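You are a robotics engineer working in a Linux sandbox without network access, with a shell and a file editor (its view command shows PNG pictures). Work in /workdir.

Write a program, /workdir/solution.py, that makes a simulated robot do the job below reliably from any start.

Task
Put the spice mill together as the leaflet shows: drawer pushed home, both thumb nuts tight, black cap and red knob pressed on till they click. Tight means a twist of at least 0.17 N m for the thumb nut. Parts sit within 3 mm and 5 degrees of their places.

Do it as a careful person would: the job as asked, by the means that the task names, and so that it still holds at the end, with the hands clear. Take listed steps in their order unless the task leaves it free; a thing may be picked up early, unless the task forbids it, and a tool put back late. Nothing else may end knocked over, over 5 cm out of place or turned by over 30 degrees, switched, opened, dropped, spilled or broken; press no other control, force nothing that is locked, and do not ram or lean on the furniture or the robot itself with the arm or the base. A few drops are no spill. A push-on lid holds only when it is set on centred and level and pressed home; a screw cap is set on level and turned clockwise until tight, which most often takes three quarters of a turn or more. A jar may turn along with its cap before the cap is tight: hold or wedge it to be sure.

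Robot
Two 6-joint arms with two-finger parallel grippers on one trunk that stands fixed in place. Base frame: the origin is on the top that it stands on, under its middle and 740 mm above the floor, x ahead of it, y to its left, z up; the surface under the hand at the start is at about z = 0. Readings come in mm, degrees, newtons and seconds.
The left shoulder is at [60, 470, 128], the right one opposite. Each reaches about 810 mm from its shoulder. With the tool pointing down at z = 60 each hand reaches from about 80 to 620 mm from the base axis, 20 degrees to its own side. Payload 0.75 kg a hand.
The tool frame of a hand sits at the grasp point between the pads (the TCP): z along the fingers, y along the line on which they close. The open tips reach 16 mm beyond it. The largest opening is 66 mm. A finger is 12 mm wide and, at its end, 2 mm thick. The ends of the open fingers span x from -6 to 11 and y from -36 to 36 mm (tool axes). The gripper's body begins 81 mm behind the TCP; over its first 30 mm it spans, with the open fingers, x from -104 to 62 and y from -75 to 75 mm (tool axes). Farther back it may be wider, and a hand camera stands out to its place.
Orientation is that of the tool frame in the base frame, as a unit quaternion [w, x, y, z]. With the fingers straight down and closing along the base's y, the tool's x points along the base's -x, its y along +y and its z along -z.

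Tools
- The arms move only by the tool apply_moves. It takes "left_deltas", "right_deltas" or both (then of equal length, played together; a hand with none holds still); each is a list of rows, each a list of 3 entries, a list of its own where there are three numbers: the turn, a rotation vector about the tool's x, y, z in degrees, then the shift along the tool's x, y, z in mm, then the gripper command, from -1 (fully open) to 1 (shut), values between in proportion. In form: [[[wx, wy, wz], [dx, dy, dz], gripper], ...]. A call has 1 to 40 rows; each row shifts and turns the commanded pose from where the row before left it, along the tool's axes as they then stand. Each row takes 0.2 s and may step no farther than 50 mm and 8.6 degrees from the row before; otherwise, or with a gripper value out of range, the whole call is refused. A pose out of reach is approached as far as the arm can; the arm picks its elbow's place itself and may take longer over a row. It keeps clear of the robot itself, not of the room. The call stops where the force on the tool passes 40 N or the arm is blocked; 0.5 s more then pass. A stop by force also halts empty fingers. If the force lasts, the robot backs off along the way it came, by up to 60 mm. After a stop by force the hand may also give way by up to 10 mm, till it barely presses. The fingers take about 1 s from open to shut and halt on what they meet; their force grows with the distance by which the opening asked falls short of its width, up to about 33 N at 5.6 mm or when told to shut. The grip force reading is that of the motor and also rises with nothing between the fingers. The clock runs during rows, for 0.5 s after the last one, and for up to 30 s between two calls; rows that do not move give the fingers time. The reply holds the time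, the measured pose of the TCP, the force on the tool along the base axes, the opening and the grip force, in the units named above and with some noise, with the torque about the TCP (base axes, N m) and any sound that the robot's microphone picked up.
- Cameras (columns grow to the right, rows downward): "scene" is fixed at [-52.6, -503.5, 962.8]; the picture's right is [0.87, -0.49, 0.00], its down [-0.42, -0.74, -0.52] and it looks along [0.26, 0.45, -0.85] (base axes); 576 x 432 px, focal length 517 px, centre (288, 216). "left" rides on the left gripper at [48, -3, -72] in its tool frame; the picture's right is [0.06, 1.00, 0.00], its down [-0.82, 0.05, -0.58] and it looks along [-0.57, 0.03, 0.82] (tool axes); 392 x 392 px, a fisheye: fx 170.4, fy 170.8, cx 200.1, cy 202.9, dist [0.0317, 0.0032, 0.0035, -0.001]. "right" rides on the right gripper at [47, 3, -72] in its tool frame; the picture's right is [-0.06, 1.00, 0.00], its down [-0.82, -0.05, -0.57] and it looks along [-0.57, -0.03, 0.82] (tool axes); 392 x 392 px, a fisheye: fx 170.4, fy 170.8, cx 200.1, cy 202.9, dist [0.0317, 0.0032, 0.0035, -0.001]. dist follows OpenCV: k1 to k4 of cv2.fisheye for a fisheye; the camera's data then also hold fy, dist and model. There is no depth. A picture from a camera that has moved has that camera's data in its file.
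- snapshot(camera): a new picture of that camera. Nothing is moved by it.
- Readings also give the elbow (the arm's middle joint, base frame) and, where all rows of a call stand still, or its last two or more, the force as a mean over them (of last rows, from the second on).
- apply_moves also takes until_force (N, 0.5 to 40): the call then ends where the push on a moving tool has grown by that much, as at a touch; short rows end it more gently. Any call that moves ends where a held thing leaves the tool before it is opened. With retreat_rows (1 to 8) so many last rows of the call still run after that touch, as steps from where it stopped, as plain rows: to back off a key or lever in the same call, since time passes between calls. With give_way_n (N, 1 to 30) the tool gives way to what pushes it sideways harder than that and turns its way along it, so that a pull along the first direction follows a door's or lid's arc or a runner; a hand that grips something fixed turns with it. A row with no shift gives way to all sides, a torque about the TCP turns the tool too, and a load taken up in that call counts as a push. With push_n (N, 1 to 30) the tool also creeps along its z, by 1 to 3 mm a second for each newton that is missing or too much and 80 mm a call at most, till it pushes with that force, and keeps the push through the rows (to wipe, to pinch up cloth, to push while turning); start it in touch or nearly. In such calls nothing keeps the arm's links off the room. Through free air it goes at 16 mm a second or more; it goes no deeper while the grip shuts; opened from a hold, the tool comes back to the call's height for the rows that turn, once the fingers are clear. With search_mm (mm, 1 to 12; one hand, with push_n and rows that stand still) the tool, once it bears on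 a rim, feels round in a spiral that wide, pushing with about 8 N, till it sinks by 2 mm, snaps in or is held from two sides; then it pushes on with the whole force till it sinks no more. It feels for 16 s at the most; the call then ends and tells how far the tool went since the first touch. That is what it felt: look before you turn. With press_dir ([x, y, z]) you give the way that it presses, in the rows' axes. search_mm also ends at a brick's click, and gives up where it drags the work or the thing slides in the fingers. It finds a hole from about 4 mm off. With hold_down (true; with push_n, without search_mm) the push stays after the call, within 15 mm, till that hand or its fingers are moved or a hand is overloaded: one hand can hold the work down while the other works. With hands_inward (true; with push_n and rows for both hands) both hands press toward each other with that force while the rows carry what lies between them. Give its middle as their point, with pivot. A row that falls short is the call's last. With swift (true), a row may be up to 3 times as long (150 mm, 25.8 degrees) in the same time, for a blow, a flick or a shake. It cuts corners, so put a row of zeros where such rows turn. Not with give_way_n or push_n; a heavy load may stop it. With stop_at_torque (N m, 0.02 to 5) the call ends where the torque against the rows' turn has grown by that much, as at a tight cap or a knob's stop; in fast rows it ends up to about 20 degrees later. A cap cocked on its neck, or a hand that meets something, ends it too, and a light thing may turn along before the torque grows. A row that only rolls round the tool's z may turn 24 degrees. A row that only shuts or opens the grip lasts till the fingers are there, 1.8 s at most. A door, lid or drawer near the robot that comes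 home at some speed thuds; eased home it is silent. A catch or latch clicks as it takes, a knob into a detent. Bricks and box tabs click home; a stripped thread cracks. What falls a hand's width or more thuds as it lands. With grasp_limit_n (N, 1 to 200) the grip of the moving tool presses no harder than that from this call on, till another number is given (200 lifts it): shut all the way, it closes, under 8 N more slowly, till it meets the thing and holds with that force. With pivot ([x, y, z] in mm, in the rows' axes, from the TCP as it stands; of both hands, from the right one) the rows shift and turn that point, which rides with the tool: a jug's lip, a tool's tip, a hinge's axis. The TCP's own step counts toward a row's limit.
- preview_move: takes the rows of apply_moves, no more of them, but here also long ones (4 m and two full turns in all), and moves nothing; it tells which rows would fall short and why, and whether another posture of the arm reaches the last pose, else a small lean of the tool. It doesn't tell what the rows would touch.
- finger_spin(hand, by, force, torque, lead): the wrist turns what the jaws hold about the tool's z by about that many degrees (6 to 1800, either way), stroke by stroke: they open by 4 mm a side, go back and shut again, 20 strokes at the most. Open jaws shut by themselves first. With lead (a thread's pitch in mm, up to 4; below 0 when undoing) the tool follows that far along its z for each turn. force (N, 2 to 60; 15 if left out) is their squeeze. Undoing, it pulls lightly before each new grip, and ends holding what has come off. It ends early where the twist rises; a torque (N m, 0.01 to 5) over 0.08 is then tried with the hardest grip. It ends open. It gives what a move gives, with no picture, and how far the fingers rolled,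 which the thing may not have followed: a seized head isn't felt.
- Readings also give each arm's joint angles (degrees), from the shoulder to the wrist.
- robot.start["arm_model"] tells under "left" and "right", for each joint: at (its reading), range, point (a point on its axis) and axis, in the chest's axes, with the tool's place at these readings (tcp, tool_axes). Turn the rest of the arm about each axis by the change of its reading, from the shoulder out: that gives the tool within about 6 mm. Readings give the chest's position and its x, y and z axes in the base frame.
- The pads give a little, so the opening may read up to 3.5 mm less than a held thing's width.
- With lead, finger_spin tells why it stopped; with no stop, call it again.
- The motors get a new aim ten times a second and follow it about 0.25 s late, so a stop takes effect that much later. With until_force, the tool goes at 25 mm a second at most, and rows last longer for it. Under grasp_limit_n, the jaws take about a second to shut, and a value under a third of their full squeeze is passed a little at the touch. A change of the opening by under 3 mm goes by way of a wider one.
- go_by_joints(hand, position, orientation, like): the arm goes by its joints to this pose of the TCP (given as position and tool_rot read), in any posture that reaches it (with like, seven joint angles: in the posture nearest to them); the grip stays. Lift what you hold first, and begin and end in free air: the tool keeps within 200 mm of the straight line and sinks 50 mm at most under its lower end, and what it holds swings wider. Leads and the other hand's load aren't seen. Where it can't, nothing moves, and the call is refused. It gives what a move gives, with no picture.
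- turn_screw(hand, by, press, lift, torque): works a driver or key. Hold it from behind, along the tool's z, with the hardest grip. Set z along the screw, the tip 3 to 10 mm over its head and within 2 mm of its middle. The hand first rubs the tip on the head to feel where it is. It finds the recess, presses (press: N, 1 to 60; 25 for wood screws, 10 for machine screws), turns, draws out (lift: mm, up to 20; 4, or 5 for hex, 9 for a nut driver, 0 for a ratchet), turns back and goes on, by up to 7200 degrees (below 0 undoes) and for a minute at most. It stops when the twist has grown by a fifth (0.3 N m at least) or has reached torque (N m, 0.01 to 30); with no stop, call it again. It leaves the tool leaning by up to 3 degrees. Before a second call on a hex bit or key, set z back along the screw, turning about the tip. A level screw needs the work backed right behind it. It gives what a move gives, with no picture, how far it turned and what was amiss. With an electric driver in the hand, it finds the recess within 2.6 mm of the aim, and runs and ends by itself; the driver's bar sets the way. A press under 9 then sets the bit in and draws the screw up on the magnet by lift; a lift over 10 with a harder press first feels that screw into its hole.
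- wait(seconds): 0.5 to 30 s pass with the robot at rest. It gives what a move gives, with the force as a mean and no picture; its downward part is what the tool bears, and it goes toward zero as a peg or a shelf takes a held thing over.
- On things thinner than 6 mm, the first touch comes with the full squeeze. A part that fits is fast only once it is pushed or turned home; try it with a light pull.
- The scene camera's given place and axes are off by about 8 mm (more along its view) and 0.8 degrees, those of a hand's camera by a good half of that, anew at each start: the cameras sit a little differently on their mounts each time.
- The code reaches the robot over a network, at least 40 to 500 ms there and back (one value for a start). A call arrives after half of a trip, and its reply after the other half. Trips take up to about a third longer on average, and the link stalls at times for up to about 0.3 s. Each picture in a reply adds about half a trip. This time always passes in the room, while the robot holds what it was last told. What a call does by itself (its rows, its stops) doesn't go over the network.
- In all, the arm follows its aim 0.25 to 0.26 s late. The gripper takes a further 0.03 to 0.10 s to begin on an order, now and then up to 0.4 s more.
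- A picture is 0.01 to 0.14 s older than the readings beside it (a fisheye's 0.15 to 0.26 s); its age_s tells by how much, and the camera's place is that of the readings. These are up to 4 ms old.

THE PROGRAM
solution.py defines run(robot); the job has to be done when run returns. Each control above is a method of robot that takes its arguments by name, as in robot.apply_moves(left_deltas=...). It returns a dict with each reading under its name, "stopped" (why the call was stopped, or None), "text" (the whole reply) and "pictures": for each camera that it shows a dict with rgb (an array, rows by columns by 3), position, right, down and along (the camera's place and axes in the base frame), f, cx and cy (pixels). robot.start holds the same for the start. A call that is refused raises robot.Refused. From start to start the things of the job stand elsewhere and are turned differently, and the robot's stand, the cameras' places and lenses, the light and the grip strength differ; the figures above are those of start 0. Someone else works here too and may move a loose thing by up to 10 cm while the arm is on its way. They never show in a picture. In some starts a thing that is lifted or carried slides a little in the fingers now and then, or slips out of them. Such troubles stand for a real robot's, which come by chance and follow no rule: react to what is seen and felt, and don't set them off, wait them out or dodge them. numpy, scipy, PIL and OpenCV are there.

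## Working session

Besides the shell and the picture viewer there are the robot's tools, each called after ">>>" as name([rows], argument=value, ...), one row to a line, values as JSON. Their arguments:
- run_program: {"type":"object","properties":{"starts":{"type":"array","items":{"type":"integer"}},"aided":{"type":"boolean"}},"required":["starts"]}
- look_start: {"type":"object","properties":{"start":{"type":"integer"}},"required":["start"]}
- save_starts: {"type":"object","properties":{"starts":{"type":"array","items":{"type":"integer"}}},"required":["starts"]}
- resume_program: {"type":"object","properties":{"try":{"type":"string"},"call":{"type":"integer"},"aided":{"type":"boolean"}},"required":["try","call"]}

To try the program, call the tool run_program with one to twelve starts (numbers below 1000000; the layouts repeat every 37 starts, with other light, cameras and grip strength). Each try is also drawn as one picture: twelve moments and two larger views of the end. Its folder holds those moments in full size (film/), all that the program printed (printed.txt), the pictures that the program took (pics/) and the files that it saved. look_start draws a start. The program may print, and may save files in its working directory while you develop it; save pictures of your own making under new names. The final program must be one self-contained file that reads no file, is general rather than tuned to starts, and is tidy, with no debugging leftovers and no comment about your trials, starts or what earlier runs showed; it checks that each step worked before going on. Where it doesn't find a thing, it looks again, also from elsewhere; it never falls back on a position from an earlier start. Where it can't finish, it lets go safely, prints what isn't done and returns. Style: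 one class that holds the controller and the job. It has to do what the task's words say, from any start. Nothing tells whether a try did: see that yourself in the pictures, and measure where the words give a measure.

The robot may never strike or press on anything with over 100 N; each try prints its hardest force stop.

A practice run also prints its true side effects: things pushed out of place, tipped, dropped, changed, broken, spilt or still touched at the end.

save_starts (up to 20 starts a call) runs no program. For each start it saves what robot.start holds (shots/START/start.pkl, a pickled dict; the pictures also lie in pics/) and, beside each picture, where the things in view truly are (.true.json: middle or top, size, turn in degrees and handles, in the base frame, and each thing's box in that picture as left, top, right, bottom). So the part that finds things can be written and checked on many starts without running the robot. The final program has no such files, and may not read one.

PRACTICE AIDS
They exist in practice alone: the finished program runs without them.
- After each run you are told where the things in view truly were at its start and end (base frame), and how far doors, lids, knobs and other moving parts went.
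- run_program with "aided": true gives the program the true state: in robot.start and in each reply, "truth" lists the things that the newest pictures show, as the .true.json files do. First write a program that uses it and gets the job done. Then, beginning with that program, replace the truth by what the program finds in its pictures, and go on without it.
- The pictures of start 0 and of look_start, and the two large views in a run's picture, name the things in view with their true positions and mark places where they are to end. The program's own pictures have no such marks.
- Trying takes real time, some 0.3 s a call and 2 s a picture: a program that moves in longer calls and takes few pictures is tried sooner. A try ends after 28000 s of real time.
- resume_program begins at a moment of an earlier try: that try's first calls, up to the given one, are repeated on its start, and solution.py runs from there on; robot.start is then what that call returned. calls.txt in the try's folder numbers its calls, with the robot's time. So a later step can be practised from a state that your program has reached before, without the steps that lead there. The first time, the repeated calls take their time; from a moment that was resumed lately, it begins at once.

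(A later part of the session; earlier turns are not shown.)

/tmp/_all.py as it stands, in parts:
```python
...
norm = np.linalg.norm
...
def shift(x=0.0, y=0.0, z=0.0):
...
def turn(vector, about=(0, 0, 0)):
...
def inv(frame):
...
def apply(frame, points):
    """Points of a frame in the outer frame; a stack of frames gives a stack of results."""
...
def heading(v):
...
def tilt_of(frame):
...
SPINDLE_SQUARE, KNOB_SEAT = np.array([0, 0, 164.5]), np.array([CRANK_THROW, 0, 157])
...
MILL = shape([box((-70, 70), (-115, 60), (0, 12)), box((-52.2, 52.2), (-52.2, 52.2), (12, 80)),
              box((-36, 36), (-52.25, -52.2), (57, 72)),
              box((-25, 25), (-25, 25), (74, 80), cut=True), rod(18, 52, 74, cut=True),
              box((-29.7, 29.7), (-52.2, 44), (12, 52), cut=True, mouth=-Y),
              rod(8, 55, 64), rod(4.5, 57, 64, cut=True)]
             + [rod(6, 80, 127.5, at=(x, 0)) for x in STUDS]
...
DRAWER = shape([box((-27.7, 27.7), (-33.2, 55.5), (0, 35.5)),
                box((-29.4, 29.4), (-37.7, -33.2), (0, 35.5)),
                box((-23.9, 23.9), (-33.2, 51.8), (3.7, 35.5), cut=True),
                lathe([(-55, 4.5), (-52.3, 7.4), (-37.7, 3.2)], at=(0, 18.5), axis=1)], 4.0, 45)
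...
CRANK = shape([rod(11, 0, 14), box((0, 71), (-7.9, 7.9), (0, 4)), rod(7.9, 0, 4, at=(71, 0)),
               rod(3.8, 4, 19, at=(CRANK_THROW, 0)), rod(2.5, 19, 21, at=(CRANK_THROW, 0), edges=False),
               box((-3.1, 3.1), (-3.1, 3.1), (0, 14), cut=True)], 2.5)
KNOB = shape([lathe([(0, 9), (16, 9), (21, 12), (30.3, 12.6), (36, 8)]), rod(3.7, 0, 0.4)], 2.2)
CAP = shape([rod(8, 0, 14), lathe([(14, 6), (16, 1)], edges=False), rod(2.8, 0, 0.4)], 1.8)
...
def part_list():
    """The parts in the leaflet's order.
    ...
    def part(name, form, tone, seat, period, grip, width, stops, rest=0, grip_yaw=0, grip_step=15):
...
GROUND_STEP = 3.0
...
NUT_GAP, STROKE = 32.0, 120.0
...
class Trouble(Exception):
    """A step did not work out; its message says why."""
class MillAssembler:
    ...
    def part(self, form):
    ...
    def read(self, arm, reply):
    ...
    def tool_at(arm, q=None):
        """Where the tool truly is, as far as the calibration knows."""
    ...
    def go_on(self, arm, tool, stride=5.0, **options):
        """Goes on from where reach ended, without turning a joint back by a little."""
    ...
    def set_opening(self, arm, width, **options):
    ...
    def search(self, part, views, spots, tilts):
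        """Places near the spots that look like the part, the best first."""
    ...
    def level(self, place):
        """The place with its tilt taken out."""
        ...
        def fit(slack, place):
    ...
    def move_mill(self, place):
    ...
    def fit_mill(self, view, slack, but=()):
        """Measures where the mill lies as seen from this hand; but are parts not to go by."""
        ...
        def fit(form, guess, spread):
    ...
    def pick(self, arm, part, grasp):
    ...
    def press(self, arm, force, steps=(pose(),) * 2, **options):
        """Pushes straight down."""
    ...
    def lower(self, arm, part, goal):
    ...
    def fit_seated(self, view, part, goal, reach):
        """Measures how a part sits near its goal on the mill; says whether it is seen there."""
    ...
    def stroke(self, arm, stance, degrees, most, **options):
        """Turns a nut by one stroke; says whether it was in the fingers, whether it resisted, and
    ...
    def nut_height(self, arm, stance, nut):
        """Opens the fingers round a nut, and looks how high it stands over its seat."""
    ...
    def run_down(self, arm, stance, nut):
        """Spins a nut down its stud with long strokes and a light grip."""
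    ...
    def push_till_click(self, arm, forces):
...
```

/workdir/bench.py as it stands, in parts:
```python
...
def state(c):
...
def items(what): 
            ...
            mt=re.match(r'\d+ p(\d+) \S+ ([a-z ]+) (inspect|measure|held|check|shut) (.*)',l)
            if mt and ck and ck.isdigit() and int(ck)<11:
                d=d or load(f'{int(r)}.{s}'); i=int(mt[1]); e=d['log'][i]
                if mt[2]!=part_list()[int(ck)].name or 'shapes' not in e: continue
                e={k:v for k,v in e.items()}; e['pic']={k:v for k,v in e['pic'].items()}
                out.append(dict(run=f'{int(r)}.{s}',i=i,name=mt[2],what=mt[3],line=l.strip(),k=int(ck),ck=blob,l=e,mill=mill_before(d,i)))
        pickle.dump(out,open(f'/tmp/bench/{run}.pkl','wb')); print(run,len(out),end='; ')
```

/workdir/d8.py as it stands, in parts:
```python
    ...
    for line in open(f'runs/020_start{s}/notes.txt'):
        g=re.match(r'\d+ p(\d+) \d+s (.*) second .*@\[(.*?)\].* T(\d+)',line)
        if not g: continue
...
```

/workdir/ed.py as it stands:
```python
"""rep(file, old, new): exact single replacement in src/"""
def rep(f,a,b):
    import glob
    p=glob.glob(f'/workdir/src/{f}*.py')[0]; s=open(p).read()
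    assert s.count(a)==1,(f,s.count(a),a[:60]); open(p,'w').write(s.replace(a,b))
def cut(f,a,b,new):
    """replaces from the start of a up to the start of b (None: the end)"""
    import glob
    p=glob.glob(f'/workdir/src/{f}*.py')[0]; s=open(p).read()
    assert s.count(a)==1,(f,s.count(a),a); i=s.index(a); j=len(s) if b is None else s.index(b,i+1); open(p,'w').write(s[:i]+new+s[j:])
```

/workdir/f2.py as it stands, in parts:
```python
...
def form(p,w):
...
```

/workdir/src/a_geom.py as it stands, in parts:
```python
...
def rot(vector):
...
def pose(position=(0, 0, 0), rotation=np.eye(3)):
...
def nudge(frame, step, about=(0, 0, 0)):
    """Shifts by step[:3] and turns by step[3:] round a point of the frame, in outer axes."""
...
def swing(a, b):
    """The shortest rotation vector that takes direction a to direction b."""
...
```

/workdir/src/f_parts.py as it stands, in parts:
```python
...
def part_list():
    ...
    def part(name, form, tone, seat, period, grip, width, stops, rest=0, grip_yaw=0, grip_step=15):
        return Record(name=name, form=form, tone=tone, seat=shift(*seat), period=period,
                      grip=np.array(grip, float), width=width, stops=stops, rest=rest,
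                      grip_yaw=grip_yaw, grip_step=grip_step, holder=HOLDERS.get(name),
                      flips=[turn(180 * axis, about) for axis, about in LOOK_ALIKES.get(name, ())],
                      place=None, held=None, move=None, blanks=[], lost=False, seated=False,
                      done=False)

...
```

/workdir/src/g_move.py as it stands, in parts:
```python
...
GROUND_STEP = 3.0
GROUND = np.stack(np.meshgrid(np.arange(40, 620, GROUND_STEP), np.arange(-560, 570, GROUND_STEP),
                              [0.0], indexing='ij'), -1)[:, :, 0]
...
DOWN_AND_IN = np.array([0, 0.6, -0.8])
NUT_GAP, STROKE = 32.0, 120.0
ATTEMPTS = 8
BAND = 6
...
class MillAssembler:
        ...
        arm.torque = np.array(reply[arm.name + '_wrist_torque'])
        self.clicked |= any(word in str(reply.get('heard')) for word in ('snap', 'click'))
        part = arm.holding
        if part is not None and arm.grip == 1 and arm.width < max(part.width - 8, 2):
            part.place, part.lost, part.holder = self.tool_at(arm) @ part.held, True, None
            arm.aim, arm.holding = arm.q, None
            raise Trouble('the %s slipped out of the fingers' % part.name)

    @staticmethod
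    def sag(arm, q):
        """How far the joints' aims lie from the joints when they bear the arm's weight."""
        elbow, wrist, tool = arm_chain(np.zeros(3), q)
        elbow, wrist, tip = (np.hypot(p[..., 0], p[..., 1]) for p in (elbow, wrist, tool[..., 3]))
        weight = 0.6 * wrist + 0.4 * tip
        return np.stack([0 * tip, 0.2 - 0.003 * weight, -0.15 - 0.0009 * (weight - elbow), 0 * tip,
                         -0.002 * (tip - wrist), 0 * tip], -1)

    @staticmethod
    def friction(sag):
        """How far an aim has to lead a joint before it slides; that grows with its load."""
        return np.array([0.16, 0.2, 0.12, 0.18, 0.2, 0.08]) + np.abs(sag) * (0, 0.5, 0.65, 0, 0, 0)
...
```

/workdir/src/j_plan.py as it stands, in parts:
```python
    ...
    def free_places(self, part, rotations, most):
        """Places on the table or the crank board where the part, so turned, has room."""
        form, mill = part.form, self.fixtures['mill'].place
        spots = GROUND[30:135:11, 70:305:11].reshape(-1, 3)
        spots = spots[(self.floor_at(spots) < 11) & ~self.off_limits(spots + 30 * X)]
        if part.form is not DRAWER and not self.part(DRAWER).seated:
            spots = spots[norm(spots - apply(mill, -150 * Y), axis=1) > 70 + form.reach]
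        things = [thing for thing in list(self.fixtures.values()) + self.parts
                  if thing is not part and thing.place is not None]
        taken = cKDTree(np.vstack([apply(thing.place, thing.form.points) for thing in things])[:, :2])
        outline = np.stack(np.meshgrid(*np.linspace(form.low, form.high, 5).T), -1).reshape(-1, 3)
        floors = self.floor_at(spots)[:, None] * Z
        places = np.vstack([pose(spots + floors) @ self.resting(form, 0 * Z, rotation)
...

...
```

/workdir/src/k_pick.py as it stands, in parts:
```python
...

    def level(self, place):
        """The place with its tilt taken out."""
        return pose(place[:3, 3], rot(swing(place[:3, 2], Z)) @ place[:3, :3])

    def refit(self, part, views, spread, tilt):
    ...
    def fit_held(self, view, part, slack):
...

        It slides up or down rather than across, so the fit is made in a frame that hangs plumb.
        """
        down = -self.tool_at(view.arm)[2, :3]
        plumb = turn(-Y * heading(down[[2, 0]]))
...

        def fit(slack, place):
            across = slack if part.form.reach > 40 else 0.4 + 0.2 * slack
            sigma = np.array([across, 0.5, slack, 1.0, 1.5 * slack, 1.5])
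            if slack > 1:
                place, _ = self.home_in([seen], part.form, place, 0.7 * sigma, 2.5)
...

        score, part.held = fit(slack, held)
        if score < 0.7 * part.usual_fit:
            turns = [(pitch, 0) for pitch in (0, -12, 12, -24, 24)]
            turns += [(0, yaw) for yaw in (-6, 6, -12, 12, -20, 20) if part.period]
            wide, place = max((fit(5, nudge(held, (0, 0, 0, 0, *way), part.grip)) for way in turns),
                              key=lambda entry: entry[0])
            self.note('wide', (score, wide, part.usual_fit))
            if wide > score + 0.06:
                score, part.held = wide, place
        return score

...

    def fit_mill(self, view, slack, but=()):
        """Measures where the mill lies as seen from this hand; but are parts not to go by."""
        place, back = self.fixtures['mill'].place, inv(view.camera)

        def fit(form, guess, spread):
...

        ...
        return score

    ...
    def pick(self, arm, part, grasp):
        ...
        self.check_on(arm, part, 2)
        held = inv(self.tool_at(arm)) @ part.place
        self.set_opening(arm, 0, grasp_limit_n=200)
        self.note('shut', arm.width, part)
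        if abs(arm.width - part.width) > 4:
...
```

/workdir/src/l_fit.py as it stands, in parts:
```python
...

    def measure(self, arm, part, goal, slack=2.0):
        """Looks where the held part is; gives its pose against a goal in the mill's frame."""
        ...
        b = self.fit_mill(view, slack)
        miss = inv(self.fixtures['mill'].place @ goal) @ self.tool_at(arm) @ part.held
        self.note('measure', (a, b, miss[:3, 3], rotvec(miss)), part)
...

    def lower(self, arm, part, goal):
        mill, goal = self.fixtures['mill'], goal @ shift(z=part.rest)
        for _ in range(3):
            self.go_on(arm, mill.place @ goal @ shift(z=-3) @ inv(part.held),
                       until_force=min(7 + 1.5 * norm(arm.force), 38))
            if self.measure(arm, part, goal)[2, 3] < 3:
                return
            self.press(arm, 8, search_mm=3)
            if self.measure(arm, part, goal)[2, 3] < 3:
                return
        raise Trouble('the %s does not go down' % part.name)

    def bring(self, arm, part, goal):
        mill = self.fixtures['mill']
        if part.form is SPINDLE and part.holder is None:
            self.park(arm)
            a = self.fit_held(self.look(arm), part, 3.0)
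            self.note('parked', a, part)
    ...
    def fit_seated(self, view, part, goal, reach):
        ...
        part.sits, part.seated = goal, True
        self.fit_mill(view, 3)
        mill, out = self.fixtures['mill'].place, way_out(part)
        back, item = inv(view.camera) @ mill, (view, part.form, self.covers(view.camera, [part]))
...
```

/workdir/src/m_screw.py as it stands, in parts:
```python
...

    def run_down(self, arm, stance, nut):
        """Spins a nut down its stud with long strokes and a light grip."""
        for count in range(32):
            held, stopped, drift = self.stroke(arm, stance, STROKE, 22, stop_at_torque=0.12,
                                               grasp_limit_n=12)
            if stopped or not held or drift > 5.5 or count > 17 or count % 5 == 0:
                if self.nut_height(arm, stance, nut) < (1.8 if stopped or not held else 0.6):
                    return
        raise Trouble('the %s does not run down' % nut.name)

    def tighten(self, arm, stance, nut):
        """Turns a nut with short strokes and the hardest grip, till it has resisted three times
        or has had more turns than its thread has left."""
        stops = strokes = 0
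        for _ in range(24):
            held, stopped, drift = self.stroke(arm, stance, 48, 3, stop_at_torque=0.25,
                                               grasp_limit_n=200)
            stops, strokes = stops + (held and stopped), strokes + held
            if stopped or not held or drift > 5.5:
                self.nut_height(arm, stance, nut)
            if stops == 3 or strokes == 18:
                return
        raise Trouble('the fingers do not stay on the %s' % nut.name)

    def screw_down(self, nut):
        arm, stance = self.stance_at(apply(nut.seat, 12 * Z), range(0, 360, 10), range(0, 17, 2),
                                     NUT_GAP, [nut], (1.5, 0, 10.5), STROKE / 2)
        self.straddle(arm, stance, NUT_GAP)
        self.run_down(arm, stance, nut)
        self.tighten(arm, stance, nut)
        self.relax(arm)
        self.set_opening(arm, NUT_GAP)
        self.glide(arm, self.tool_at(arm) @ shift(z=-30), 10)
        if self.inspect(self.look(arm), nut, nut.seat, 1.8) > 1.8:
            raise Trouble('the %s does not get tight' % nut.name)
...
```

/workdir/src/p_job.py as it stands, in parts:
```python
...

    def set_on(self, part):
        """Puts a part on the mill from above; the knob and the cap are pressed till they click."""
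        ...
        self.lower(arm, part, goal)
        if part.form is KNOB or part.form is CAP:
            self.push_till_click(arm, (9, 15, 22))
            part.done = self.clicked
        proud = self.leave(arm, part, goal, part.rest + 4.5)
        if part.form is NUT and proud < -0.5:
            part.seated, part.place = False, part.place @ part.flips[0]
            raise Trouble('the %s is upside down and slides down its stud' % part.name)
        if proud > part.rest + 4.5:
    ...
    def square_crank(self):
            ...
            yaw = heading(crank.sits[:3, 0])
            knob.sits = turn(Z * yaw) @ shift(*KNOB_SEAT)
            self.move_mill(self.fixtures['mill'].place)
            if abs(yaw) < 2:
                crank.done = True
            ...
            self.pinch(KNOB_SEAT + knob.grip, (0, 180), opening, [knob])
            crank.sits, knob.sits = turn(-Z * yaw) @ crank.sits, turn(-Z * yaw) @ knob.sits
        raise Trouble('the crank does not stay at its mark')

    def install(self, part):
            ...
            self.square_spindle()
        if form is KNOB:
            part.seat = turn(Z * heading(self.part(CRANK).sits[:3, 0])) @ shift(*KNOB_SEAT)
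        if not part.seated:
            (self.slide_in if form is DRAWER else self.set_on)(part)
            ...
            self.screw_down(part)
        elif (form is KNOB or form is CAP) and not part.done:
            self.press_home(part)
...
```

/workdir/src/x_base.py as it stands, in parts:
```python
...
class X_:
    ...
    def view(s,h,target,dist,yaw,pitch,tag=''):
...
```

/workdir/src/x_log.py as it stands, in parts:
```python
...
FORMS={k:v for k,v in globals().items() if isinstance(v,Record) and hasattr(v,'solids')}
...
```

```bash
cd /workdir && cat > /tmp/e.py <<'EOF'
from ed import *
rep('k_pick','''        """Measures where the mill lies as seen from this hand; but are parts not to go by."""
        place, back = self.fixtures['mill'].place, inv(view.camera)
''','''        """Measures where the mill lies as seen from this hand; but is a part not to go by.

        The crank turns freely, so it serves only for the work on its knob.
        """
        place, back = self.fixtures['mill'].place, inv(view.camera)
        crank, knob = self.part(CRANK), self.part(KNOB)
        but = [but, crank, knob] if knob.seated and but is not knob else [but]
''')
rep('k_pick','def fit_mill(self, view, slack, but=()):','def fit_mill(self, view, slack, but=None):')
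rep('l_fit','''        self.fit_mill(view, 3)
''','''        self.fit_mill(view, 3, part)
''')
cut('m_screw','    def run_down(self','    def screw_down','''    def run_down(self, arm, stance, nut):
        """Spins a nut down its stud with long strokes and a light grip; gives the turn made."""
        turned = 0
        for count in range(32):
            held, stopped, drift = self.stroke(arm, stance, STROKE, 22, stop_at_torque=0.12,
                                               grasp_limit_n=12)
            turned += STROKE * (held and not stopped)
            due = stopped or turned >= THREAD_TURN
            if due or not held or drift > 5.5 or count % 5 == 0:
                if self.nut_height(arm, stance, nut) < NUT_DOWN and due:
                    return turned
        raise Trouble('the %s does not run down' % nut.name)

    def tighten(self, arm, stance, nut, turned):
        """Turns a nut with short strokes and the hardest grip, till it has resisted three times
        or the fingers have slid round it for turns after the thread's end."""
        stops = 0
        for count in range(60):
            held, stopped, drift = self.stroke(arm, stance, 48, 3, stop_at_torque=0.25,
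                                               grasp_limit_n=200)
            turned += 48 * (held and not stopped)
            if stopped or not held or drift > 5.5 or count % 8 == 7:
                stops += self.nut_height(arm, stance, nut) < NUT_DOWN + 0.5 and held and stopped
            if stops == 3 or turned > THREAD_TURN + 1000:
                return
        raise Trouble('the fingers do not stay on the %s' % nut.name)

''')
rep('m_screw','''        self.run_down(arm, stance, nut)
        self.tighten(arm, stance, nut)
''','''        self.tighten(arm, stance, nut, self.run_down(arm, stance, nut))
''')
rep('m_screw','nut.seat, 1.8) > 1.8:','nut.seat, NUT_DOWN) > NUT_DOWN:')
rep('g_move','NUT_GAP, STROKE = 32.0, 120.0\n','NUT_GAP, NUT_DOWN = 32.0, 2.8\nSTROKE, THREAD_TURN = 120.0, 2160.0\n')
rep('p_job','''            part.done = self.clicked
        proud''','''            part.done = self.clicked
        if part.form is KNOB:
            self.turn_crank(heading(self.in_mill(arm, part)[:3, 3]))
            goal = part.seat
        proud''')
rep('p_job','''    def set_on(self, part):''','''    def turn_crank(self, yaw):
        """Notes that the crank, and with it the knob's seat, now points this way."""
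        crank, knob = self.part(CRANK), self.part(KNOB)
        crank.sits = turn(Z * (yaw - heading(crank.sits[:3, 0]))) @ crank.sits
        knob.sits = knob.seat = turn(Z * yaw) @ shift(*KNOB_SEAT)
        self.move_mill(self.fixtures['mill'].place)

    def set_on(self, part):''')
rep('p_job','''            knob.sits = turn(Z * yaw) @ shift(*KNOB_SEAT)
            self.move_mill(self.fixtures['mill'].place)
''','''            self.turn_crank(yaw)
''')
rep('p_job','''            crank.sits, knob.sits = turn(-Z * yaw) @ crank.sits, turn(-Z * yaw) @ knob.sits
''','''            self.turn_crank(0)
''')
rep('p_job','''        if form is KNOB:
            part.seat = turn(Z * heading(self.part(CRANK).sits[:3, 0])) @ shift(*KNOB_SEAT)
''','''        if form is KNOB and not part.seated:
            self.turn_crank(heading(self.part(CRANK).sits[:3, 0]))
''')
rep('l_fit','''    def measure(self, arm, part, goal, slack=2.0):''','''    def in_mill(self, arm, part):
        """The held part's place in the mill's frame."""
        return inv(self.fixtures['mill'].place) @ self.tool_at(arm) @ part.held

    def measure(self, arm, part, goal, slack=2.0):''')
rep('l_fit',"miss = inv(self.fixtures['mill'].place @ goal) @ self.tool_at(arm) @ part.held","miss = inv(goal) @ self.in_mill(arm, part)")
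EOF
PYTHONPATH=. python3 /tmp/e.py
python3 - <<'EOF'
s=open('/workdir/bench.py').read()
s=s.replace("ck.isdigit() and int(ck)<11:","ck.isdigit():").replace("if mt[2]!=part_list()[int(ck)].name or 'shapes' not in e: continue","names=[p.name for p in part_list()]; k=int(ck) if int(ck)<11 else names.index(mt[2])\n                if mt[2]!=names[k] or 'shapes' not in e: continue").replace("k=int(ck),ck=blob","k=k,last=ck=='11',ck=blob")
open('/workdir/bench.py','w').write(s)
EOF
python3 bench.py '03[578]' >/dev/null
cat > b_ins.py <<'EOF'
from bench import *
from collections import defaultdict
SEAT={'drawer':-16.5,'ring burr':80,'spindle':117,'hopper':103.7,'bridge':131.5,'spacer':144.2,'crank':163.5,'red knob':175,'black cap':175.5}
rows=defaultdict(list)
for c in items('(drawer|burr|spindle|hopper|bridge|spacer|crank|knob|cap) inspect'):
    m,p,v=state(c); ts=[np.array(t.split(),float) for t in re.findall(r'true\[(.*?)\]',c['line'])]
    if not ts: continue
    old=float(re.search(r'inspect (\S+)',c['line'])[1]); fin=c['l']['shapes']; key=[k for k,f in FORMS.items() if f is p.form][0]
    was=inv([q for k,q in fin if k=='MILL'][0])@[q for k,q in fin if k==key][0]
    goal=p.seat@turn(Z*heading(was[:3,0])); reach=6
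    if p.form is CRANK: goal=turn(Z*heading(was[:3,0]))@p.seat
    if p.form is KNOB: m.turn_crank(heading(ts[0])); goal=p.seat
    if p.form is DRAWER: goal,reach=p.seat,84
    try: m.fit_seated(v,p,goal,reach)
    except Trouble: print('lost',c['run'],c['i'],c['name']); continue
    sc=[]; m.note=lambda w,val,*a: sc.append(val[0]); m.fit_seated(v,p,goal,reach)
    k=1 if p.form is DRAWER else 2
    rows[c['name']+' last'*c['last']].append((old,sc[0],apply(was,p.form.middle)[k]-ts[0][k],apply(p.sits,p.form.middle)[k]-ts[0][k],
        *( (heading(was[:3,0])-heading(ts[0]),heading(p.sits[:3,0])-heading(ts[0])) if p.form is CRANK else (0,0))))
    if abs(rows[c['name']+' last'*c['last']][-1][3])>3 or sc[0]<.17: print(c['run'],c['i'],c['name'],np.round(rows[c['name']+' last'*c['last']][-1],2))
for n,r in rows.items():
    r=np.array(r); f=lambda k,q,d=1:np.percentile(r[:,k],q).round(d)
    print(n.ljust(12),len(r),'score',f(0,[0,50],2),f(1,[0,50],2),'err',f(2,[0,50,100]),f(3,[0,50,100]),*((f(4,[0,50,100]),f(5,[0,50,100])) if 'crank' in n else ()))
EOF
time python3 b_ins.py
```

```text
35.14 73 drawer [ 0.35  0.35 -3.22 -3.13  0.    0.  ]
35.14 109 spindle [ 0.07  0.07 -8.78 -8.35  0.    0.  ]
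35.19 69 spindle [ 0.12  0.13 -0.15 -0.03  0.    0.  ]
35.4 55 drawer [ 0.35  0.35 -3.98 -3.97  0.    0.  ]
35.4 164 spacer [0.51 0.5  3.2  3.26 0.   0.  ]
35.4 198 black cap [ 0.04  0.03 -1.27 -1.04  0.    0.  ]
35.4 203 drawer [ 0.33  0.33 -3.45 -3.39  0.    0.  ]
35.9 69 spindle [ 0.11  0.1  -0.25 -0.36  0.    0.  ]
37.13 69 ring burr [0.4  0.4  3.83 3.77 0.   0.  ]
37.13 162 spacer [0.5  0.5  3.32 3.18 0.   0.  ]
37.13 194 crank [0.41 0.4  2.71 3.49 0.68 0.84]
37.14 229 crank [ 0.38  0.38  4.14  3.67 -4.83 -4.59]
37.14 249 black cap [ 0.16  0.17 -4.29 -3.43  0.    0.  ]
37.19 68 spindle [0.13 0.13 1.2  1.1  0.   0.  ]
37.19 159 spacer [0.52 0.52 3.59 3.58 0.   0.  ]
37.19 184 red knob [0.35 0.35 6.03 4.3  0.   0.  ]
37.19 195 black cap [ 0.11  0.14 -2.   -0.15  0.    0.  ]
37.19 200 crank [0.28 0.27 5.71 5.14 0.04 0.  ]
37.2 219 drawer [ 0.32  0.32 -3.06 -3.    0.    0.  ]
37.2 349 drawer [ 0.36  0.36 -3.69 -3.6   0.    0.  ]
37.23 68 ring burr [0.35 0.35 3.64 3.68 0.   0.  ]
37.23 150 spacer [0.41 0.41 6.14 5.79 0.   0.  ]
37.23 151 spacer [0.45 0.46 3.22 3.41 0.   0.  ]
37.23 163 crank [ 0.28  0.28  4.67  4.45 -0.98 -0.97]
37.23 183 crank [0.25 0.28 4.29 3.7  1.62 1.3 ]
37.5 61 ring burr [0.44 0.43 3.79 4.09 0.   0.  ]
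37.5 188 spindle [0.17 0.15 0.01 2.12 0.   0.  ]
38.11 50 drawer [ 0.36  0.36 -3.39 -3.4   0.    0.  ]
38.11 194 black cap [ 0.49  0.49 -3.13 -3.3   0.    0.  ]
38.12 71 spindle [0.16 0.16 1.11 1.01 0.   0.  ]
38.17 72 spindle [0.15 0.16 1.05 0.99 0.   0.  ]
38.17 210 black cap [ 0.25  0.36  0.54 -3.98  0.    0.  ]
38.17 216 crank [0.41 0.35 0.89 3.31 1.66 3.37]
38.18 66 spindle [0.16 0.16 1.91 2.34 0.   0.  ]
38.18 178 black cap [ 0.23  0.25 -4.29 -3.8   0.    0.  ]
38.8 74 spindle [0.16 0.17 0.01 0.8  0.   0.  ]
drawer       39 score [0.24 0.37] [0.24 0.37] err [-4.  -2.4 -1.1] [-4.  -2.3 -1. ]
ring burr    20 score [0.29 0.38] [0.29 0.38] err [-1.5  1.5  4.6] [-1.7  1.8  4.1]
spindle      17 score [0.07 0.17] [0.07 0.17] err [-8.8  0.4  1.9] [-8.3  0.8  2.3]
hopper       16 score [0.26 0.35] [0.25 0.35] err [-1.3  0.1  0.5] [-1.5  0.3  1.4]
bridge       16 score [0.4  0.47] [0.39 0.47] err [-1.1 -0.2  1. ] [-1.3 -0.1  0.3]
spacer       13 score [0.4  0.52] [0.4  0.51] err [0.3 2.  6.1] [0.3 2.  5.8]
crank        12 score [0.28 0.35] [0.28 0.36] err [-2.3  1.4  4.7] [-2.4  1.2  4.4] [-4.8 -0.6  2. ] [-4.6 -0.5  1.9]
red knob     13 score [0.11 0.42] [0.35 0.43] err [-1.7  0.5  6. ] [-2.   0.5  4.3]
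black cap    14 score [0.04 0.3 ] [0.03 0.34] err [-4.3 -1.4  0.6] [-4.  -1.3  0.6]
crank last   18 score [0.25 0.4 ] [0.27 0.37] err [-0.5  1.6  5.7] [0.1 1.5 5.1] [-2.2 -0.4  2.1] [-3.  -0.1  3.4]
drawer last  12 score [0.24 0.32] [0.24 0.31] err [-3.7 -1.6  0.1] [-3.6 -1.4  0.1]
real	1m42.439s
user	1m40.210s
sys	0m0.643s
```

```bash
cd /workdir && cat > b_held.py <<'EOF'
from bench import *
from collections import defaultdict
def shape_of(c,form):
    key=[k for k,f in FORMS.items() if f is form][0]; return [q for k,q in c['l']['shapes'] if k==key]
seqs=[]
for c in items('(burr|hopper|bridge|nut|spacer|crank|knob|cap) (shut|held|measure)'):
    if c['what']=='shut': seqs.append([])
    if seqs: seqs[-1].append(c)
    if len(seqs)>1 and c['what']=='shut':
        s=seqs.pop(0)
        ms=[c for c in s if c['what']=='measure']
        if not ms: continue
        m,p,v=state(s[0]); 
        at=np.array(re.search(r'@\[(.*?)\]',s[0]['line'])[1].split(),float)
        place=min((s[0]['l']['camera']@q for q in shape_of(s[0],p.form)),key=lambda q:norm(apply(q,p.form.middle)-at))
        tool=s[0]['l']['camera']@inv(s[0]['l']['mount']); H0=inv(tool)@place; H1=inv(tool)@m.level(place)
        o=''
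        for c in ms[:5]:
            l=c['l']; mill=shape_of(c,MILL)[0]; T=inv(mill)@inv(l['mount']); est=inv(mill)@l['shapes'][-1][1]
            tr=min(((np.array(a.split(),float),int(t)) for a,t in re.findall(r'true\[(.*?)\] y\S+ t(\d+)',c['line'])),key=lambda e:norm(e[0]-apply(est,p.form.middle)),default=None)
            if tr is None: continue
            last=(tr[1],tilt_of(est),tilt_of(T@H0),tilt_of(T@H1),norm((apply(est,p.form.middle)-tr[0])[:2]),np.degrees(np.arcsin((l['mount']@l['shapes'][-1][1])[0,2])))
            if c is ms[min(1,len(ms)-1)]: print(s[0]['run'],c['i'],p.name.replace(' ','_'),round(tilt_of(place)),*np.round(last,1))
EOF
python3 b_held.py > /tmp/held.txt; python3 - <<'EOF'
import numpy as np
from collections import defaultdict
R=defaultdict(list)
for l in open('/tmp/held.txt'):
    w=l.split(); R[w[2]].append([float(x) for x in w[3:]])
    if abs(float(w[4])-float(w[5]))>4.5: print(l.strip())
for n,r in R.items():
    r=np.array(r); r=r[r[:,0]<6]; f=lambda a:np.percentile(np.abs(a),[50,90,100]).round(1)
    print(n.ljust(10),len(r),'fit',f(r[:,2]-r[:,1]),'picked',f(r[:,3]-r[:,1]),'level',f(r[:,4]-r[:,1]),'xy',f(r[:,5]))
EOF
```

```text
35.15 136 thumb_nut 64 7.0 0.3 5.0 60.0 1.3 39.2
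35.19 97 thumb_nut 2 175.0 0.8 7.3 5.3 0.4 -10.5
35.4 173 crank 13 7.0 0.3 2.3 11.1 2.3 -1.2
37.13 111 thumb_nut 3 6.0 0.3 2.6 5.7 1.4 13.4
37.13 174 crank 5 6.0 0.6 0.7 5.5 0.1 4.5
37.23 146 spacer 90 178.0 0.4 2.6 88.7 1.2 49.1
37.5 233 thumb_nut 90 177.0 1.1 2.0 88.3 1.4 47.8
38.17 119 thumb_nut 2 7.0 0.7 5.9 7.5 0.8 14.9
ring_burr  17 fit [1.7 3.  4.4] picked [0.9 2.7 3.2] level [0.4 1.2 3. ] xy [0.7 1.4 2.7]
hopper     13 fit [0.8 0.9 1. ] picked [0.6 0.7 0.8] level [0.5 0.8 0.8] xy [1.4 2.1 2.2]
bridge     16 fit [0.8 1.6 2.1] picked [0.5 1.1 1.6] level [0.4 1.8 3.7] xy [1.4 3.  3.5]
thumb_nut  24 fit [  2.6   5.2 174.2] picked [  1.2   2.5 167.7] level [  0.6   1.2 169.7] xy [1.4 2.2 2.4]
spacer     11 fit [0.8 1.7 2.7] picked [0.4 1.3 1.8] level [0.7 1.  1.4] xy [1.2 1.7 1.8]
crank      11 fit [1.7 3.1 5.4] picked [0.7 1.1 5.3] level [0.5 1.7 2.1] xy [0.9 1.7 2.2]
red_knob   10 fit [0.7 1.1 1.8] picked [0.5 0.9 1.5] level [0.4 0.9 1.4] xy [1.3 2.4 3.2]
black_cap  12 fit [1.6 3.5 3.9] picked [1.2 3.3 4.4] level [0.4 2.6 3.5] xy [2.  3.5 4.8]
```

```bash
cd /workdir && python3 - <<'EOF'
import glob,re,numpy as np
from collections import defaultdict
for f in sorted(glob.glob('runs/03[3578]_*/notes.txt')+glob.glob('runs/034_*/notes.txt')):
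    t=open(f).read(); o=[]
    for seg in t.split('=====')[1:]:
        if seg.startswith((' red',' black')):
            s=seg[1]+':'
            for l in seg.split('\n'):
                m=re.search(r"'push_n': (\d+)",l)
                if m: s+=m[1]+('s' if 'search' in l else '')+('!' if re.search('snap|click',l) else '')+','
                elif re.search('heard: .*(snap|click)',l): s+='!,'
                elif 'TROUBLE' in l: s+='T'
                elif 'stance' in l: s+='S'
                elif 'CHECKPOINT' in l: break
            o.append(s)
    if o: print(f[5:17].ljust(13),' '.join(o))
# searches
n=defaultdict(list)
for f in sorted(glob.glob('runs/03[578]_*/notes.txt')):
    L=[l for l in open(f) if '  reach' not in l and ' wide ' not in l]
    for k,l in enumerate(L):
        if 'search_mm' in l:
            g=lambda l:re.search(r's ([a-z ]+) measure \S+ \S+ (\[.*?\]).*?(true.{0,32})?$',l.strip())
            a=[x for x in L[k-3:k] if 'measure' in x]; b=[x for x in L[k+1:k+3] if 'measure' in x]
            if a and b: print(f[5:17],g(a[-1])[1],g(a[-1])[2],'->',g(b[0])[2],re.findall(r' t(\d+)',b[0]))
EOF
```

```text
033_start0/n  r:9!, b:9,15!,
033_start3/n  r:9!, b:9!,
034_start1/n  r:9,15!, b:9,15!,
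034_start10/  r:8s,!, b:9!,
034_start6/n  r:9,15!, b:9,15!,
035_start15/  r:9!, b:9!,
035_start4/n  r:9!, b:9,15,22,S12!,
035_start9/n  r:9!, b:8s!,
037_start13/  r:9!, b:9!,
037_start14/  r:9!, b:9!,
037_start19/  r:9,15!, b:9!,
037_start2/n  r:8s,9,15!, b:8s,9,15!,
037_start23/  r:9!, b:8s!,
037_start7/n  r:9!, b:9!,
038_start11/  r:T r:!, b:9!,
038_start17/  r:9,15,22!, b:9,15,22,T b:9,15,22,S12!,
038_start18/  r:9!, b:9!,
035_start14/ ring burr [ 0.53 -0.81  4.1 ] -> [ 1.23 -1.03  4.42] ['9']
035_start14/ ring burr [ 0.56 -0.96  4.42] -> [ 0.3  -1.63  0.74] ['1']
035_start14/ spindle [-7.42  4.09 17.56] -> [-7.7   4.19  5.85] ['1']
035_start14/ spindle [-6.2   3.62  5.66] -> [-10.47   8.38  -0.86] ['1']
035_start15/ ring burr [-0.13  1.32  5.86] -> [0.36 1.15 0.12] ['0']
035_start15/ thumb nut [-0.   -0.73  5.02] -> [ 0.99 -0.02  0.89] ['0']
035_start19/ ring burr [0.8  0.97 6.24] -> [0.21 0.7  0.47] ['0']
035_start19/ bridge [ 0.59 -1.09 22.82] -> [3.09 0.33 1.34] ['1']
035_start4/n ring burr [ 0.69 -0.19  5.95] -> [1.04 0.1  2.22] ['2']
035_start9/n thumb nut [ 0.81 -1.    3.11] -> [ 1.75 -0.45 -1.11] ['0']
035_start9/n thumb nut [-0.29  0.61  6.62] -> [ 0.8  -0.75  3.95] ['0', '25']
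035_start9/n thumb nut [-0.06 -0.8   8.01] -> [ 3.47 -2.09  3.97] ['0', '45']
035_start9/n spacer [-1.33 -2.02  4.87] -> [-0.82 -2.34 -0.64] ['1']
035_start9/n black cap [-0.56  0.06  7.67] -> [-1.68 -4.01 -6.36] ['1']
037_start14/ bridge [ 0.59  1.82 19.49] -> [1.57 1.23 0.42] ['0']
037_start14/ thumb nut [ 0.92 -0.77  5.92] -> [ 0.08 -0.77  0.68] ['0']
037_start14/ thumb nut [0.79 0.46 4.39] -> [ 1.38  0.36 -0.53] ['0', '0']
037_start19/ ring burr [-0.45  0.54  6.71] -> [0.42 0.06 0.62] ['0']
037_start19/ bridge [-2.18  0.66 21.  ] -> [1.67 0.31 1.63] ['2']
037_start19/ thumb nut [-0.19 -0.49  8.43] -> [ 2.41 -0.97  1.98] ['0']
037_start2/n thumb nut [-0.17 -0.35  3.94] -> [ 0.07 -0.87 -0.23] ['0', '0']
037_start2/n red knob [0.03 2.3  7.91] -> [ 7.31 -1.39 -5.53] ['8']
037_start2/n black cap [-0.1   0.36  3.84] -> [-0.71  2.28 -1.4 ] ['14']
037_start23/ ring burr [0.65 0.24 3.88] -> [0.61 1.09 0.08] ['1']
037_start23/ bridge [ 0.1   1.01 20.4 ] -> [-2.31 -1.98 11.37] ['12']
037_start23/ bridge [-1.7   0.65  7.51] -> [-0.78 -0.59  1.23] ['1']
037_start23/ thumb nut [0.5  0.11 7.4 ] -> [1.69 0.2  1.08] ['0', '0']
037_start23/ black cap [0.61 0.9  7.36] -> [ 2.23 -0.59 -2.48] ['2']
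037_start5/n ring burr [-0.17  0.43  3.89] -> [ 0.59 -0.7   0.22] ['0']
037_start5/n thumb nut [ 0.29 -0.67  6.54] -> [ 1.2  -0.45  1.19] ['0']
037_start5/n thumb nut [1.7  0.33 5.13] -> [-0.75 -0.44 -2.57] ['0', '179']
038_start11/ ring burr [-0.58  0.31  7.22] -> [-0.31 -0.98  1.84] ['0']
038_start11/ thumb nut [1.34 0.23 3.78] -> [ 0.33 -0.02 -1.6 ] ['0', '0']
038_start17/ ring burr [0.77 0.02 6.16] -> [ 0.62  0.8  -0.18] ['0']
038_start18/ thumb nut [-0.79  0.41  4.34] -> [-0.6  -0.41 -0.36] ['0', '0']
038_start8/n ring burr [ 0.14 -0.54  4.62] -> [ 0.37 -1.94 -1.86] ['0']
038_start8/n thumb nut [-1.47 -1.74  5.74] -> [-3.86 -7.2  -2.32] ['51']
```

```bash
cd /workdir && cat > /tmp/e.py <<'EOF'
from ed import *
rep('k_pick','''        def fit(slack, place):
            across = slack if part.form.reach > 40 else 0.4 + 0.2 * slack
            sigma = np.array([across, 0.5, slack, 1.0, 1.5 * slack, 1.5])
''','''        def fit(slack, pitch, place):
            across = slack if part.form.reach > 40 else 0.4 + 0.2 * slack
            sigma = np.array([across, 0.5, slack, min(pitch, 1.0), pitch, 1.5])
''')
rep('k_pick','''        score, part.held = fit(slack, held)
''','''        score, part.held = fit(slack, 0.45 if part.known_pitch else 1.5 * slack, held)
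''')
rep('k_pick','''            wide, place = max((fit(5, nudge(held, (0, 0, 0, 0, *way), part.grip)) for way in turns),
                              key=lambda entry: entry[0])
''','''            fits = [fit(5, 7.5, nudge(held, (0, 0, 0, 0, *way), part.grip)) for way in turns]
            slid = fit(5, 0.45, held)
            wide, place = max(fits + [(slid[0] + 0.05, slid[1])], key=lambda entry: entry[0])
''')
rep('k_pick','''                score, part.held = wide, place
''','''                part.known_pitch &= place is slid[1]
                score, part.held = wide, place
''')
rep('k_pick','''        It slides up or down rather than across, so the fit is made in a frame that hangs plumb.
''','''        It slides up or down rather than across, so the fit is made in a frame that hangs plumb.
        The camera sees pitch poorly; that of a part which stood level is known from the pick.
''')
rep('k_pick','''        held = inv(self.tool_at(arm)) @ part.place
        self.set_opening(arm, 0, grasp_limit_n=200)
''','''        part.known_pitch = tilt_of(part.place) < 7 and part.form is not DRAWER
        if part.known_pitch:
            part.place = self.level(part.place, part.grip)
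        held = inv(self.tool_at(arm)) @ part.place
        self.set_opening(arm, 0, grasp_limit_n=200)
''')
rep('k_pick','''    def level(self, place):
        """The place with its tilt taken out."""
        return pose(place[:3, 3], rot(swing(place[:3, 2], Z)) @ place[:3, :3])
''','''    @staticmethod
    def level(place, about=0 * Z):
        """The place with its tilt taken out by a turn about one of its points."""
        return nudge(place, np.r_[0, 0, 0, swing(place[:3, 2], Z)], about)
''')
rep('f_parts','''                      done=False)''','''                      done=False, known_pitch=False)''')
cut('l_fit','    def lower(self','    def bring','''    def lower(self, arm, part, goal):
        """Lowers the held part onto its seat, and feels for the way where it catches."""
        mill, goal = self.fixtures['mill'], goal @ shift(z=part.rest)
        for count in range(6):
            if count % 2:
                self.press(arm, 8, search_mm=3)
            else:
                self.go_on(arm, mill.place @ goal @ shift(z=-3) @ inv(part.held),
                           until_force=min(7 + 1.5 * norm(arm.force), 38))
            miss = self.measure(arm, part, goal)[:3, 3]
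            if norm(miss[:2]) > 5 and not self.clicked and part.form is not KNOB:
                raise Trouble('the %s comes down beside its seat' % part.name)
            if miss[2] < 3 or self.clicked and part.clicks:
                return
        raise Trouble('the %s does not go down' % part.name)

''')
rep('f_parts','''                      done=False, known_pitch=False)''','''                      done=False, known_pitch=False, clicks=form is KNOB or form is CAP)''')
rep('p_job','''        if part.form is KNOB or part.form is CAP:
            self.push_till_click(arm, (9, 15, 22))
            part.done = self.clicked
        if part.form is KNOB:
            self.turn_crank(heading(self.in_mill(arm, part)[:3, 3]))
            goal = part.seat
''','''        if part.clicks:
            self.push_till_click(arm, (9, 15, 22))
            if part.form is KNOB:
                self.turn_crank(heading(self.in_mill(arm, part)[:3, 3]))
                goal = part.seat
            if not self.clicked and self.whim < 1:
                raise Trouble('the %s does not click' % part.name)
            part.done = self.clicked
''')
rep('p_job','elif (form is KNOB or form is CAP) and not part.done:','elif part.clicks and not part.done:')
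EOF
PYTHONPATH=. python3 /tmp/e.py; grep -n "def nudge" -A8 src/a_geom.py; grep -n "self.level(" src/*.py; grep -n "def swing" -A6 src/a_geom.py
```

```text
62:def nudge(frame, step, about=(0, 0, 0)):
63-    """Shifts by step[:3] and turns by step[3:] round a point of the frame, in outer axes."""
64-    return shift(*step[:3]) @ turn(step[3:], apply(frame, about)) @ frame
65-
66-
67-def angle(a, b):
68-    return float(np.degrees(np.arccos(np.clip(unit(a) @ unit(b), -1, 1))))
69-
70-
src/i_find.py:242:        start = self.level(mill.place)
src/k_pick.py:149:            part.place = self.level(part.place, part.grip)
71:def swing(a, b):
72-    """The shortest rotation vector that takes direction a to direction b."""
73-    return unit(np.cross(a, b)) * angle(a, b)
74-
75-
76-def heading(v):
77-    return float(np.degrees(np.arctan2(v[1], v[0])))
```

```bash
cd /workdir && cat > /tmp/e.py <<'EOF'
from ed import *
rep('k_pick','''            slid = fit(5, 0.45, held)
            wide, place = max(fits + [(slid[0] + 0.05, slid[1])], key=lambda entry: entry[0])
''','''            slid = fit(5, 0.45, held)
            wide, place = max(fits + [slid], key=lambda entry: entry[0] + 0.05 * (entry is slid))
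''')
rep('g_move','np.arange(40, 620, GROUND_STEP)','np.arange(-50, 620, GROUND_STEP)')
rep('j_plan','GROUND[30:135:11, 70:305:11]','GROUND[60:165:11, 70:305:11]')
EOF
PYTHONPATH=. python3 /tmp/e.py; grep -n "GROUND" src/[a-w]*.py | cut -c1-150; cat b2.py; sed -n '/def look_around/,/^    def [a-z_]*(self.*zzz/p' src/h_survey.py | head -40; grep -n "def covers" -A16 src/h_survey.py;  grep -n "def scan" -A32 src/h_survey.py; grep -n "def hidden_by" -A14 src/*.py | cut -d- -f3-
```

```text
src/g_move.py:7:GROUND_STEP = 3.0
src/g_move.py:8:GROUND = np.stack(np.meshgrid(np.arange(-50, 620, GROUND_STEP), np.arange(-560, 570, GROUND_STEP),
src/h_survey.py:21:            inside = apply(inv(view.camera), GROUND[::3, ::3].reshape(-1, 3))
src/h_survey.py:32:        span = np.arange(-60, 61) * GROUND_STEP
src/h_survey.py:41:            found.append((score[at], pose(GROUND[at], rot(Z * yaw)) @ shift(*-form.middle[:2])))
src/h_survey.py:137:        light, red, yellow = np.moveaxis(self.tones(self.views, GROUND + 12 * Z), -1, 0)
src/h_survey.py:141:            _, place = self.best_rectangle(wood & (GROUND[..., 1] * side > 40), form,
src/h_survey.py:145:        dark = (light < 0.7) & (np.abs(GROUND[..., 1]) < 280)
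src/i_find.py:26:        points = GROUND + (self.floor_at(GROUND) + 12)[..., None] * Z
src/j_plan.py:84:        spots = GROUND[60:165:11, 70:305:11].reshape(-1, 3)
from b_search import *
CASES=pickle.load(open('v/search.pkl','rb')); ims=[]
for key in sys.argv[1:]:
    run,p=key.split(':'); c=[c for c in CASES if c['run']==run and c['idx'][0]==int(p)][0]
    m,part,vs=setup(c); vs=[m.unexplained(v,part) for v in vs]; t=c['truth']; sp=m.spots(vs); spot,b=min(sp or [(np.array(t['centre']),9)],key=lambda s:norm((s[0]-t['centre'])[:2]))
    o=f'{key} {part.name} spot d{norm((spot-t["centre"])[:2]):.0f} b{b:.2f}'; spot=spot if norm((spot-t['centre'])[:2])<40 else np.array(t['centre'])
    near=m.nearest_views(vs,spot,3); patch=np.stack(np.meshgrid(*[np.arange(-12, 13, 4)] * 2, [0]), -1).reshape(-1, 3)
    oc=off_colour(part,m.tones(near,spot+patch,4)).min()
    f=m.scan(near[:2],part.form,m.stances(part,spot,(0,90,180)),*((40,4) if part.form.reach>40 else (21,3)))
    o+=f' oc {oc:.1f}'
    for sc,pl in f[:2]:
        me,pp=m.polish(near,part,pl)
        o+=f' | r{sc:.2f} p{me:.2f} t{tilt_of(pp):.0f} d{norm(apply(pp,part.form.middle)-t["centre"]):.0f}'
    print(o)
    for v in near[:2]:
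        v.rgb=v.rgb*(0.6+0.4*v.free[...,None]); u=project(v.lens,apply(inv(v.camera),t['centre'])).astype(int).clip(45,345); ims.append(draw(v,[(part.form,inv(v.camera)@f[0][1])],crop=(u[0]-45,u[1]-45,u[0]+45,u[1]+45),size=180))
mont(ims,8)
    def look_around(self, arm, height):
        self.take_turn(arm)
        self.set_opening(arm, 66)
        views = []
        for x, y, yaw, lean in SURVEY:
            self.stand(arm, x, y, height + 10 * (x < 350), yaw, lean)
            views.append(self.look(arm))
        return views

    def survey(self):
        for arm in self.arms:
            self.stand(arm, *PARK)
        for arm in self.arms:
            first = prepare(self.robot.start['pictures'][arm.name])
            first.width = self.robot.start[arm.name + '_width']
            self.set_opening(arm, 20)
            second = prepare(self.robot.snapshot(camera=arm.name)['pictures'][arm.name])
            second.width = arm.width
            arm.mount, _ = find_mount([first, second], arm.mount)
            self.views += self.look_around(arm, 200)
            arm.grey = self.table_grey(self.views[-len(SURVEY):])
        self.find_fixtures()
        self.fixtures['other work'] = Record(form=OTHER_WORK,
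                                             place=shift(y=self.fixtures['works board'].place[1, 3]))
44:    def covers(self, camera, but=()):
45-        """The tall things that may hide others, in a camera's frame."""
46-        things = [self.fixtures.get('mill')] + [part for part in self.parts if part.seated]
47-        return [(thing.form, inv(camera) @ thing.place) for thing in things
48-                if thing is not None and not any(thing is other for other in but)]
49-
50-    def support(self, views, form, places, blur, covered=False):
51-        """How well the pictures' edges bear out each of a stack of like places."""
52-        total, count = 0.0, 12.0
53-        for view in views:
54-            covers = self.covers(view.camera) if covered else ()
55-            score, seen = outline_scores(view, form, inv(view.camera) @ places, blur, covers)
56-            total, count = total + score, count + 0.5 * (seen + seen.max())
57-        return total / count
58-
59-    def home_in(self, views, form, place, spread, blur, tries=500):
60-        """Random search round a place, narrowing; spread is for shifts and turns."""
165:    def scan(self, views, form, places, reach, step, blur=2.0):
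166-        """Slides each of these places about on the table; gives scores and places, best first."""
167-        span = np.arange(-reach, reach + 0.1, step)
168-        slides = pose(np.stack(np.meshgrid(span, span, [0]), -1).reshape(-1, 3))
169-        slides = slides[np.argsort(norm(slides[:, :3, 3], axis=1))]
170-        found = []
171-        for place in places:
172-            scores = self.support(views, form, slides @ place, blur)
173-            found.append((scores.max(), slides[scores.argmax()] @ place))
174-        return sorted(found, key=lambda entry: -entry[0])
175-
176-    def best_stance(self, form, places, reach):
177-        """The best of these upright places of a fixture."""
178-        middle = np.mean([apply(place, form.middle * (1, 1, 0)) for place in places], axis=0)
179-        views = self.nearest_views(self.views, middle, 5)
180-        found = [self.home_in(views, form, place, np.array([3, 3, 0, 0, 0, 3]), 2.0, 200)
181-                 for _, place in self.scan(views, form, places, reach, 4)[:5]]
182-        return max(found, key=lambda entry: entry[1])[0]
183-
184-    def look_around(self, arm, height):
185-        self.take_turn(arm)
186-        self.set_opening(arm, 66)
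187-        views = []
188-        for x, y, yaw, lean in SURVEY:
189-            self.stand(arm, x, y, height + 10 * (x < 350), yaw, lean)
190-            views.append(self.look(arm))
191-        return views
192-
193-    def survey(self):
194-        for arm in self.arms:
195-            self.stand(arm, *PARK)
196-        for arm in self.arms:
197-            first = prepare(self.robot.start['pictures'][arm.name])
src/b_shape.py:117:def hidden_by(form, points, eye):
    """Which points the shape hides from the eye; all in the shape's frame."""
    way = eye - points
    length = norm(way, axis=1)
    way = way / length[:, None]
    safe = np.where(np.abs(way) < 1e-9, 1e-9, way)
    a, b = (form.low - points) / safe, (form.high - points) / safe
    first = np.maximum(np.minimum(a, b).max(1), 0.4)
    last = np.minimum(np.maximum(a, b).min(1), length)
    hidden = np.zeros(len(points), bool)
    through = np.flatnonzero(last > first)
    if len(through):
        t = first[through, None] + (last - first)[through, None] * form.probes
        samples = points[through, None] + t[..., None] * way[through, None]
        hidden[through] = (depth_in_shape(form, samples) > 0.15).any(1)
```

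```bash
cd /workdir && python3 sh.py 38.16 70,72,73,85,86,87 420 3 "(0,0,392,392)" raw; cp v/a.png v/b.png; python3 sh.py 38.12 99,100,105,106,107,108 420 3 "(0,0,392,392)" raw
```

```text
(no output)
```

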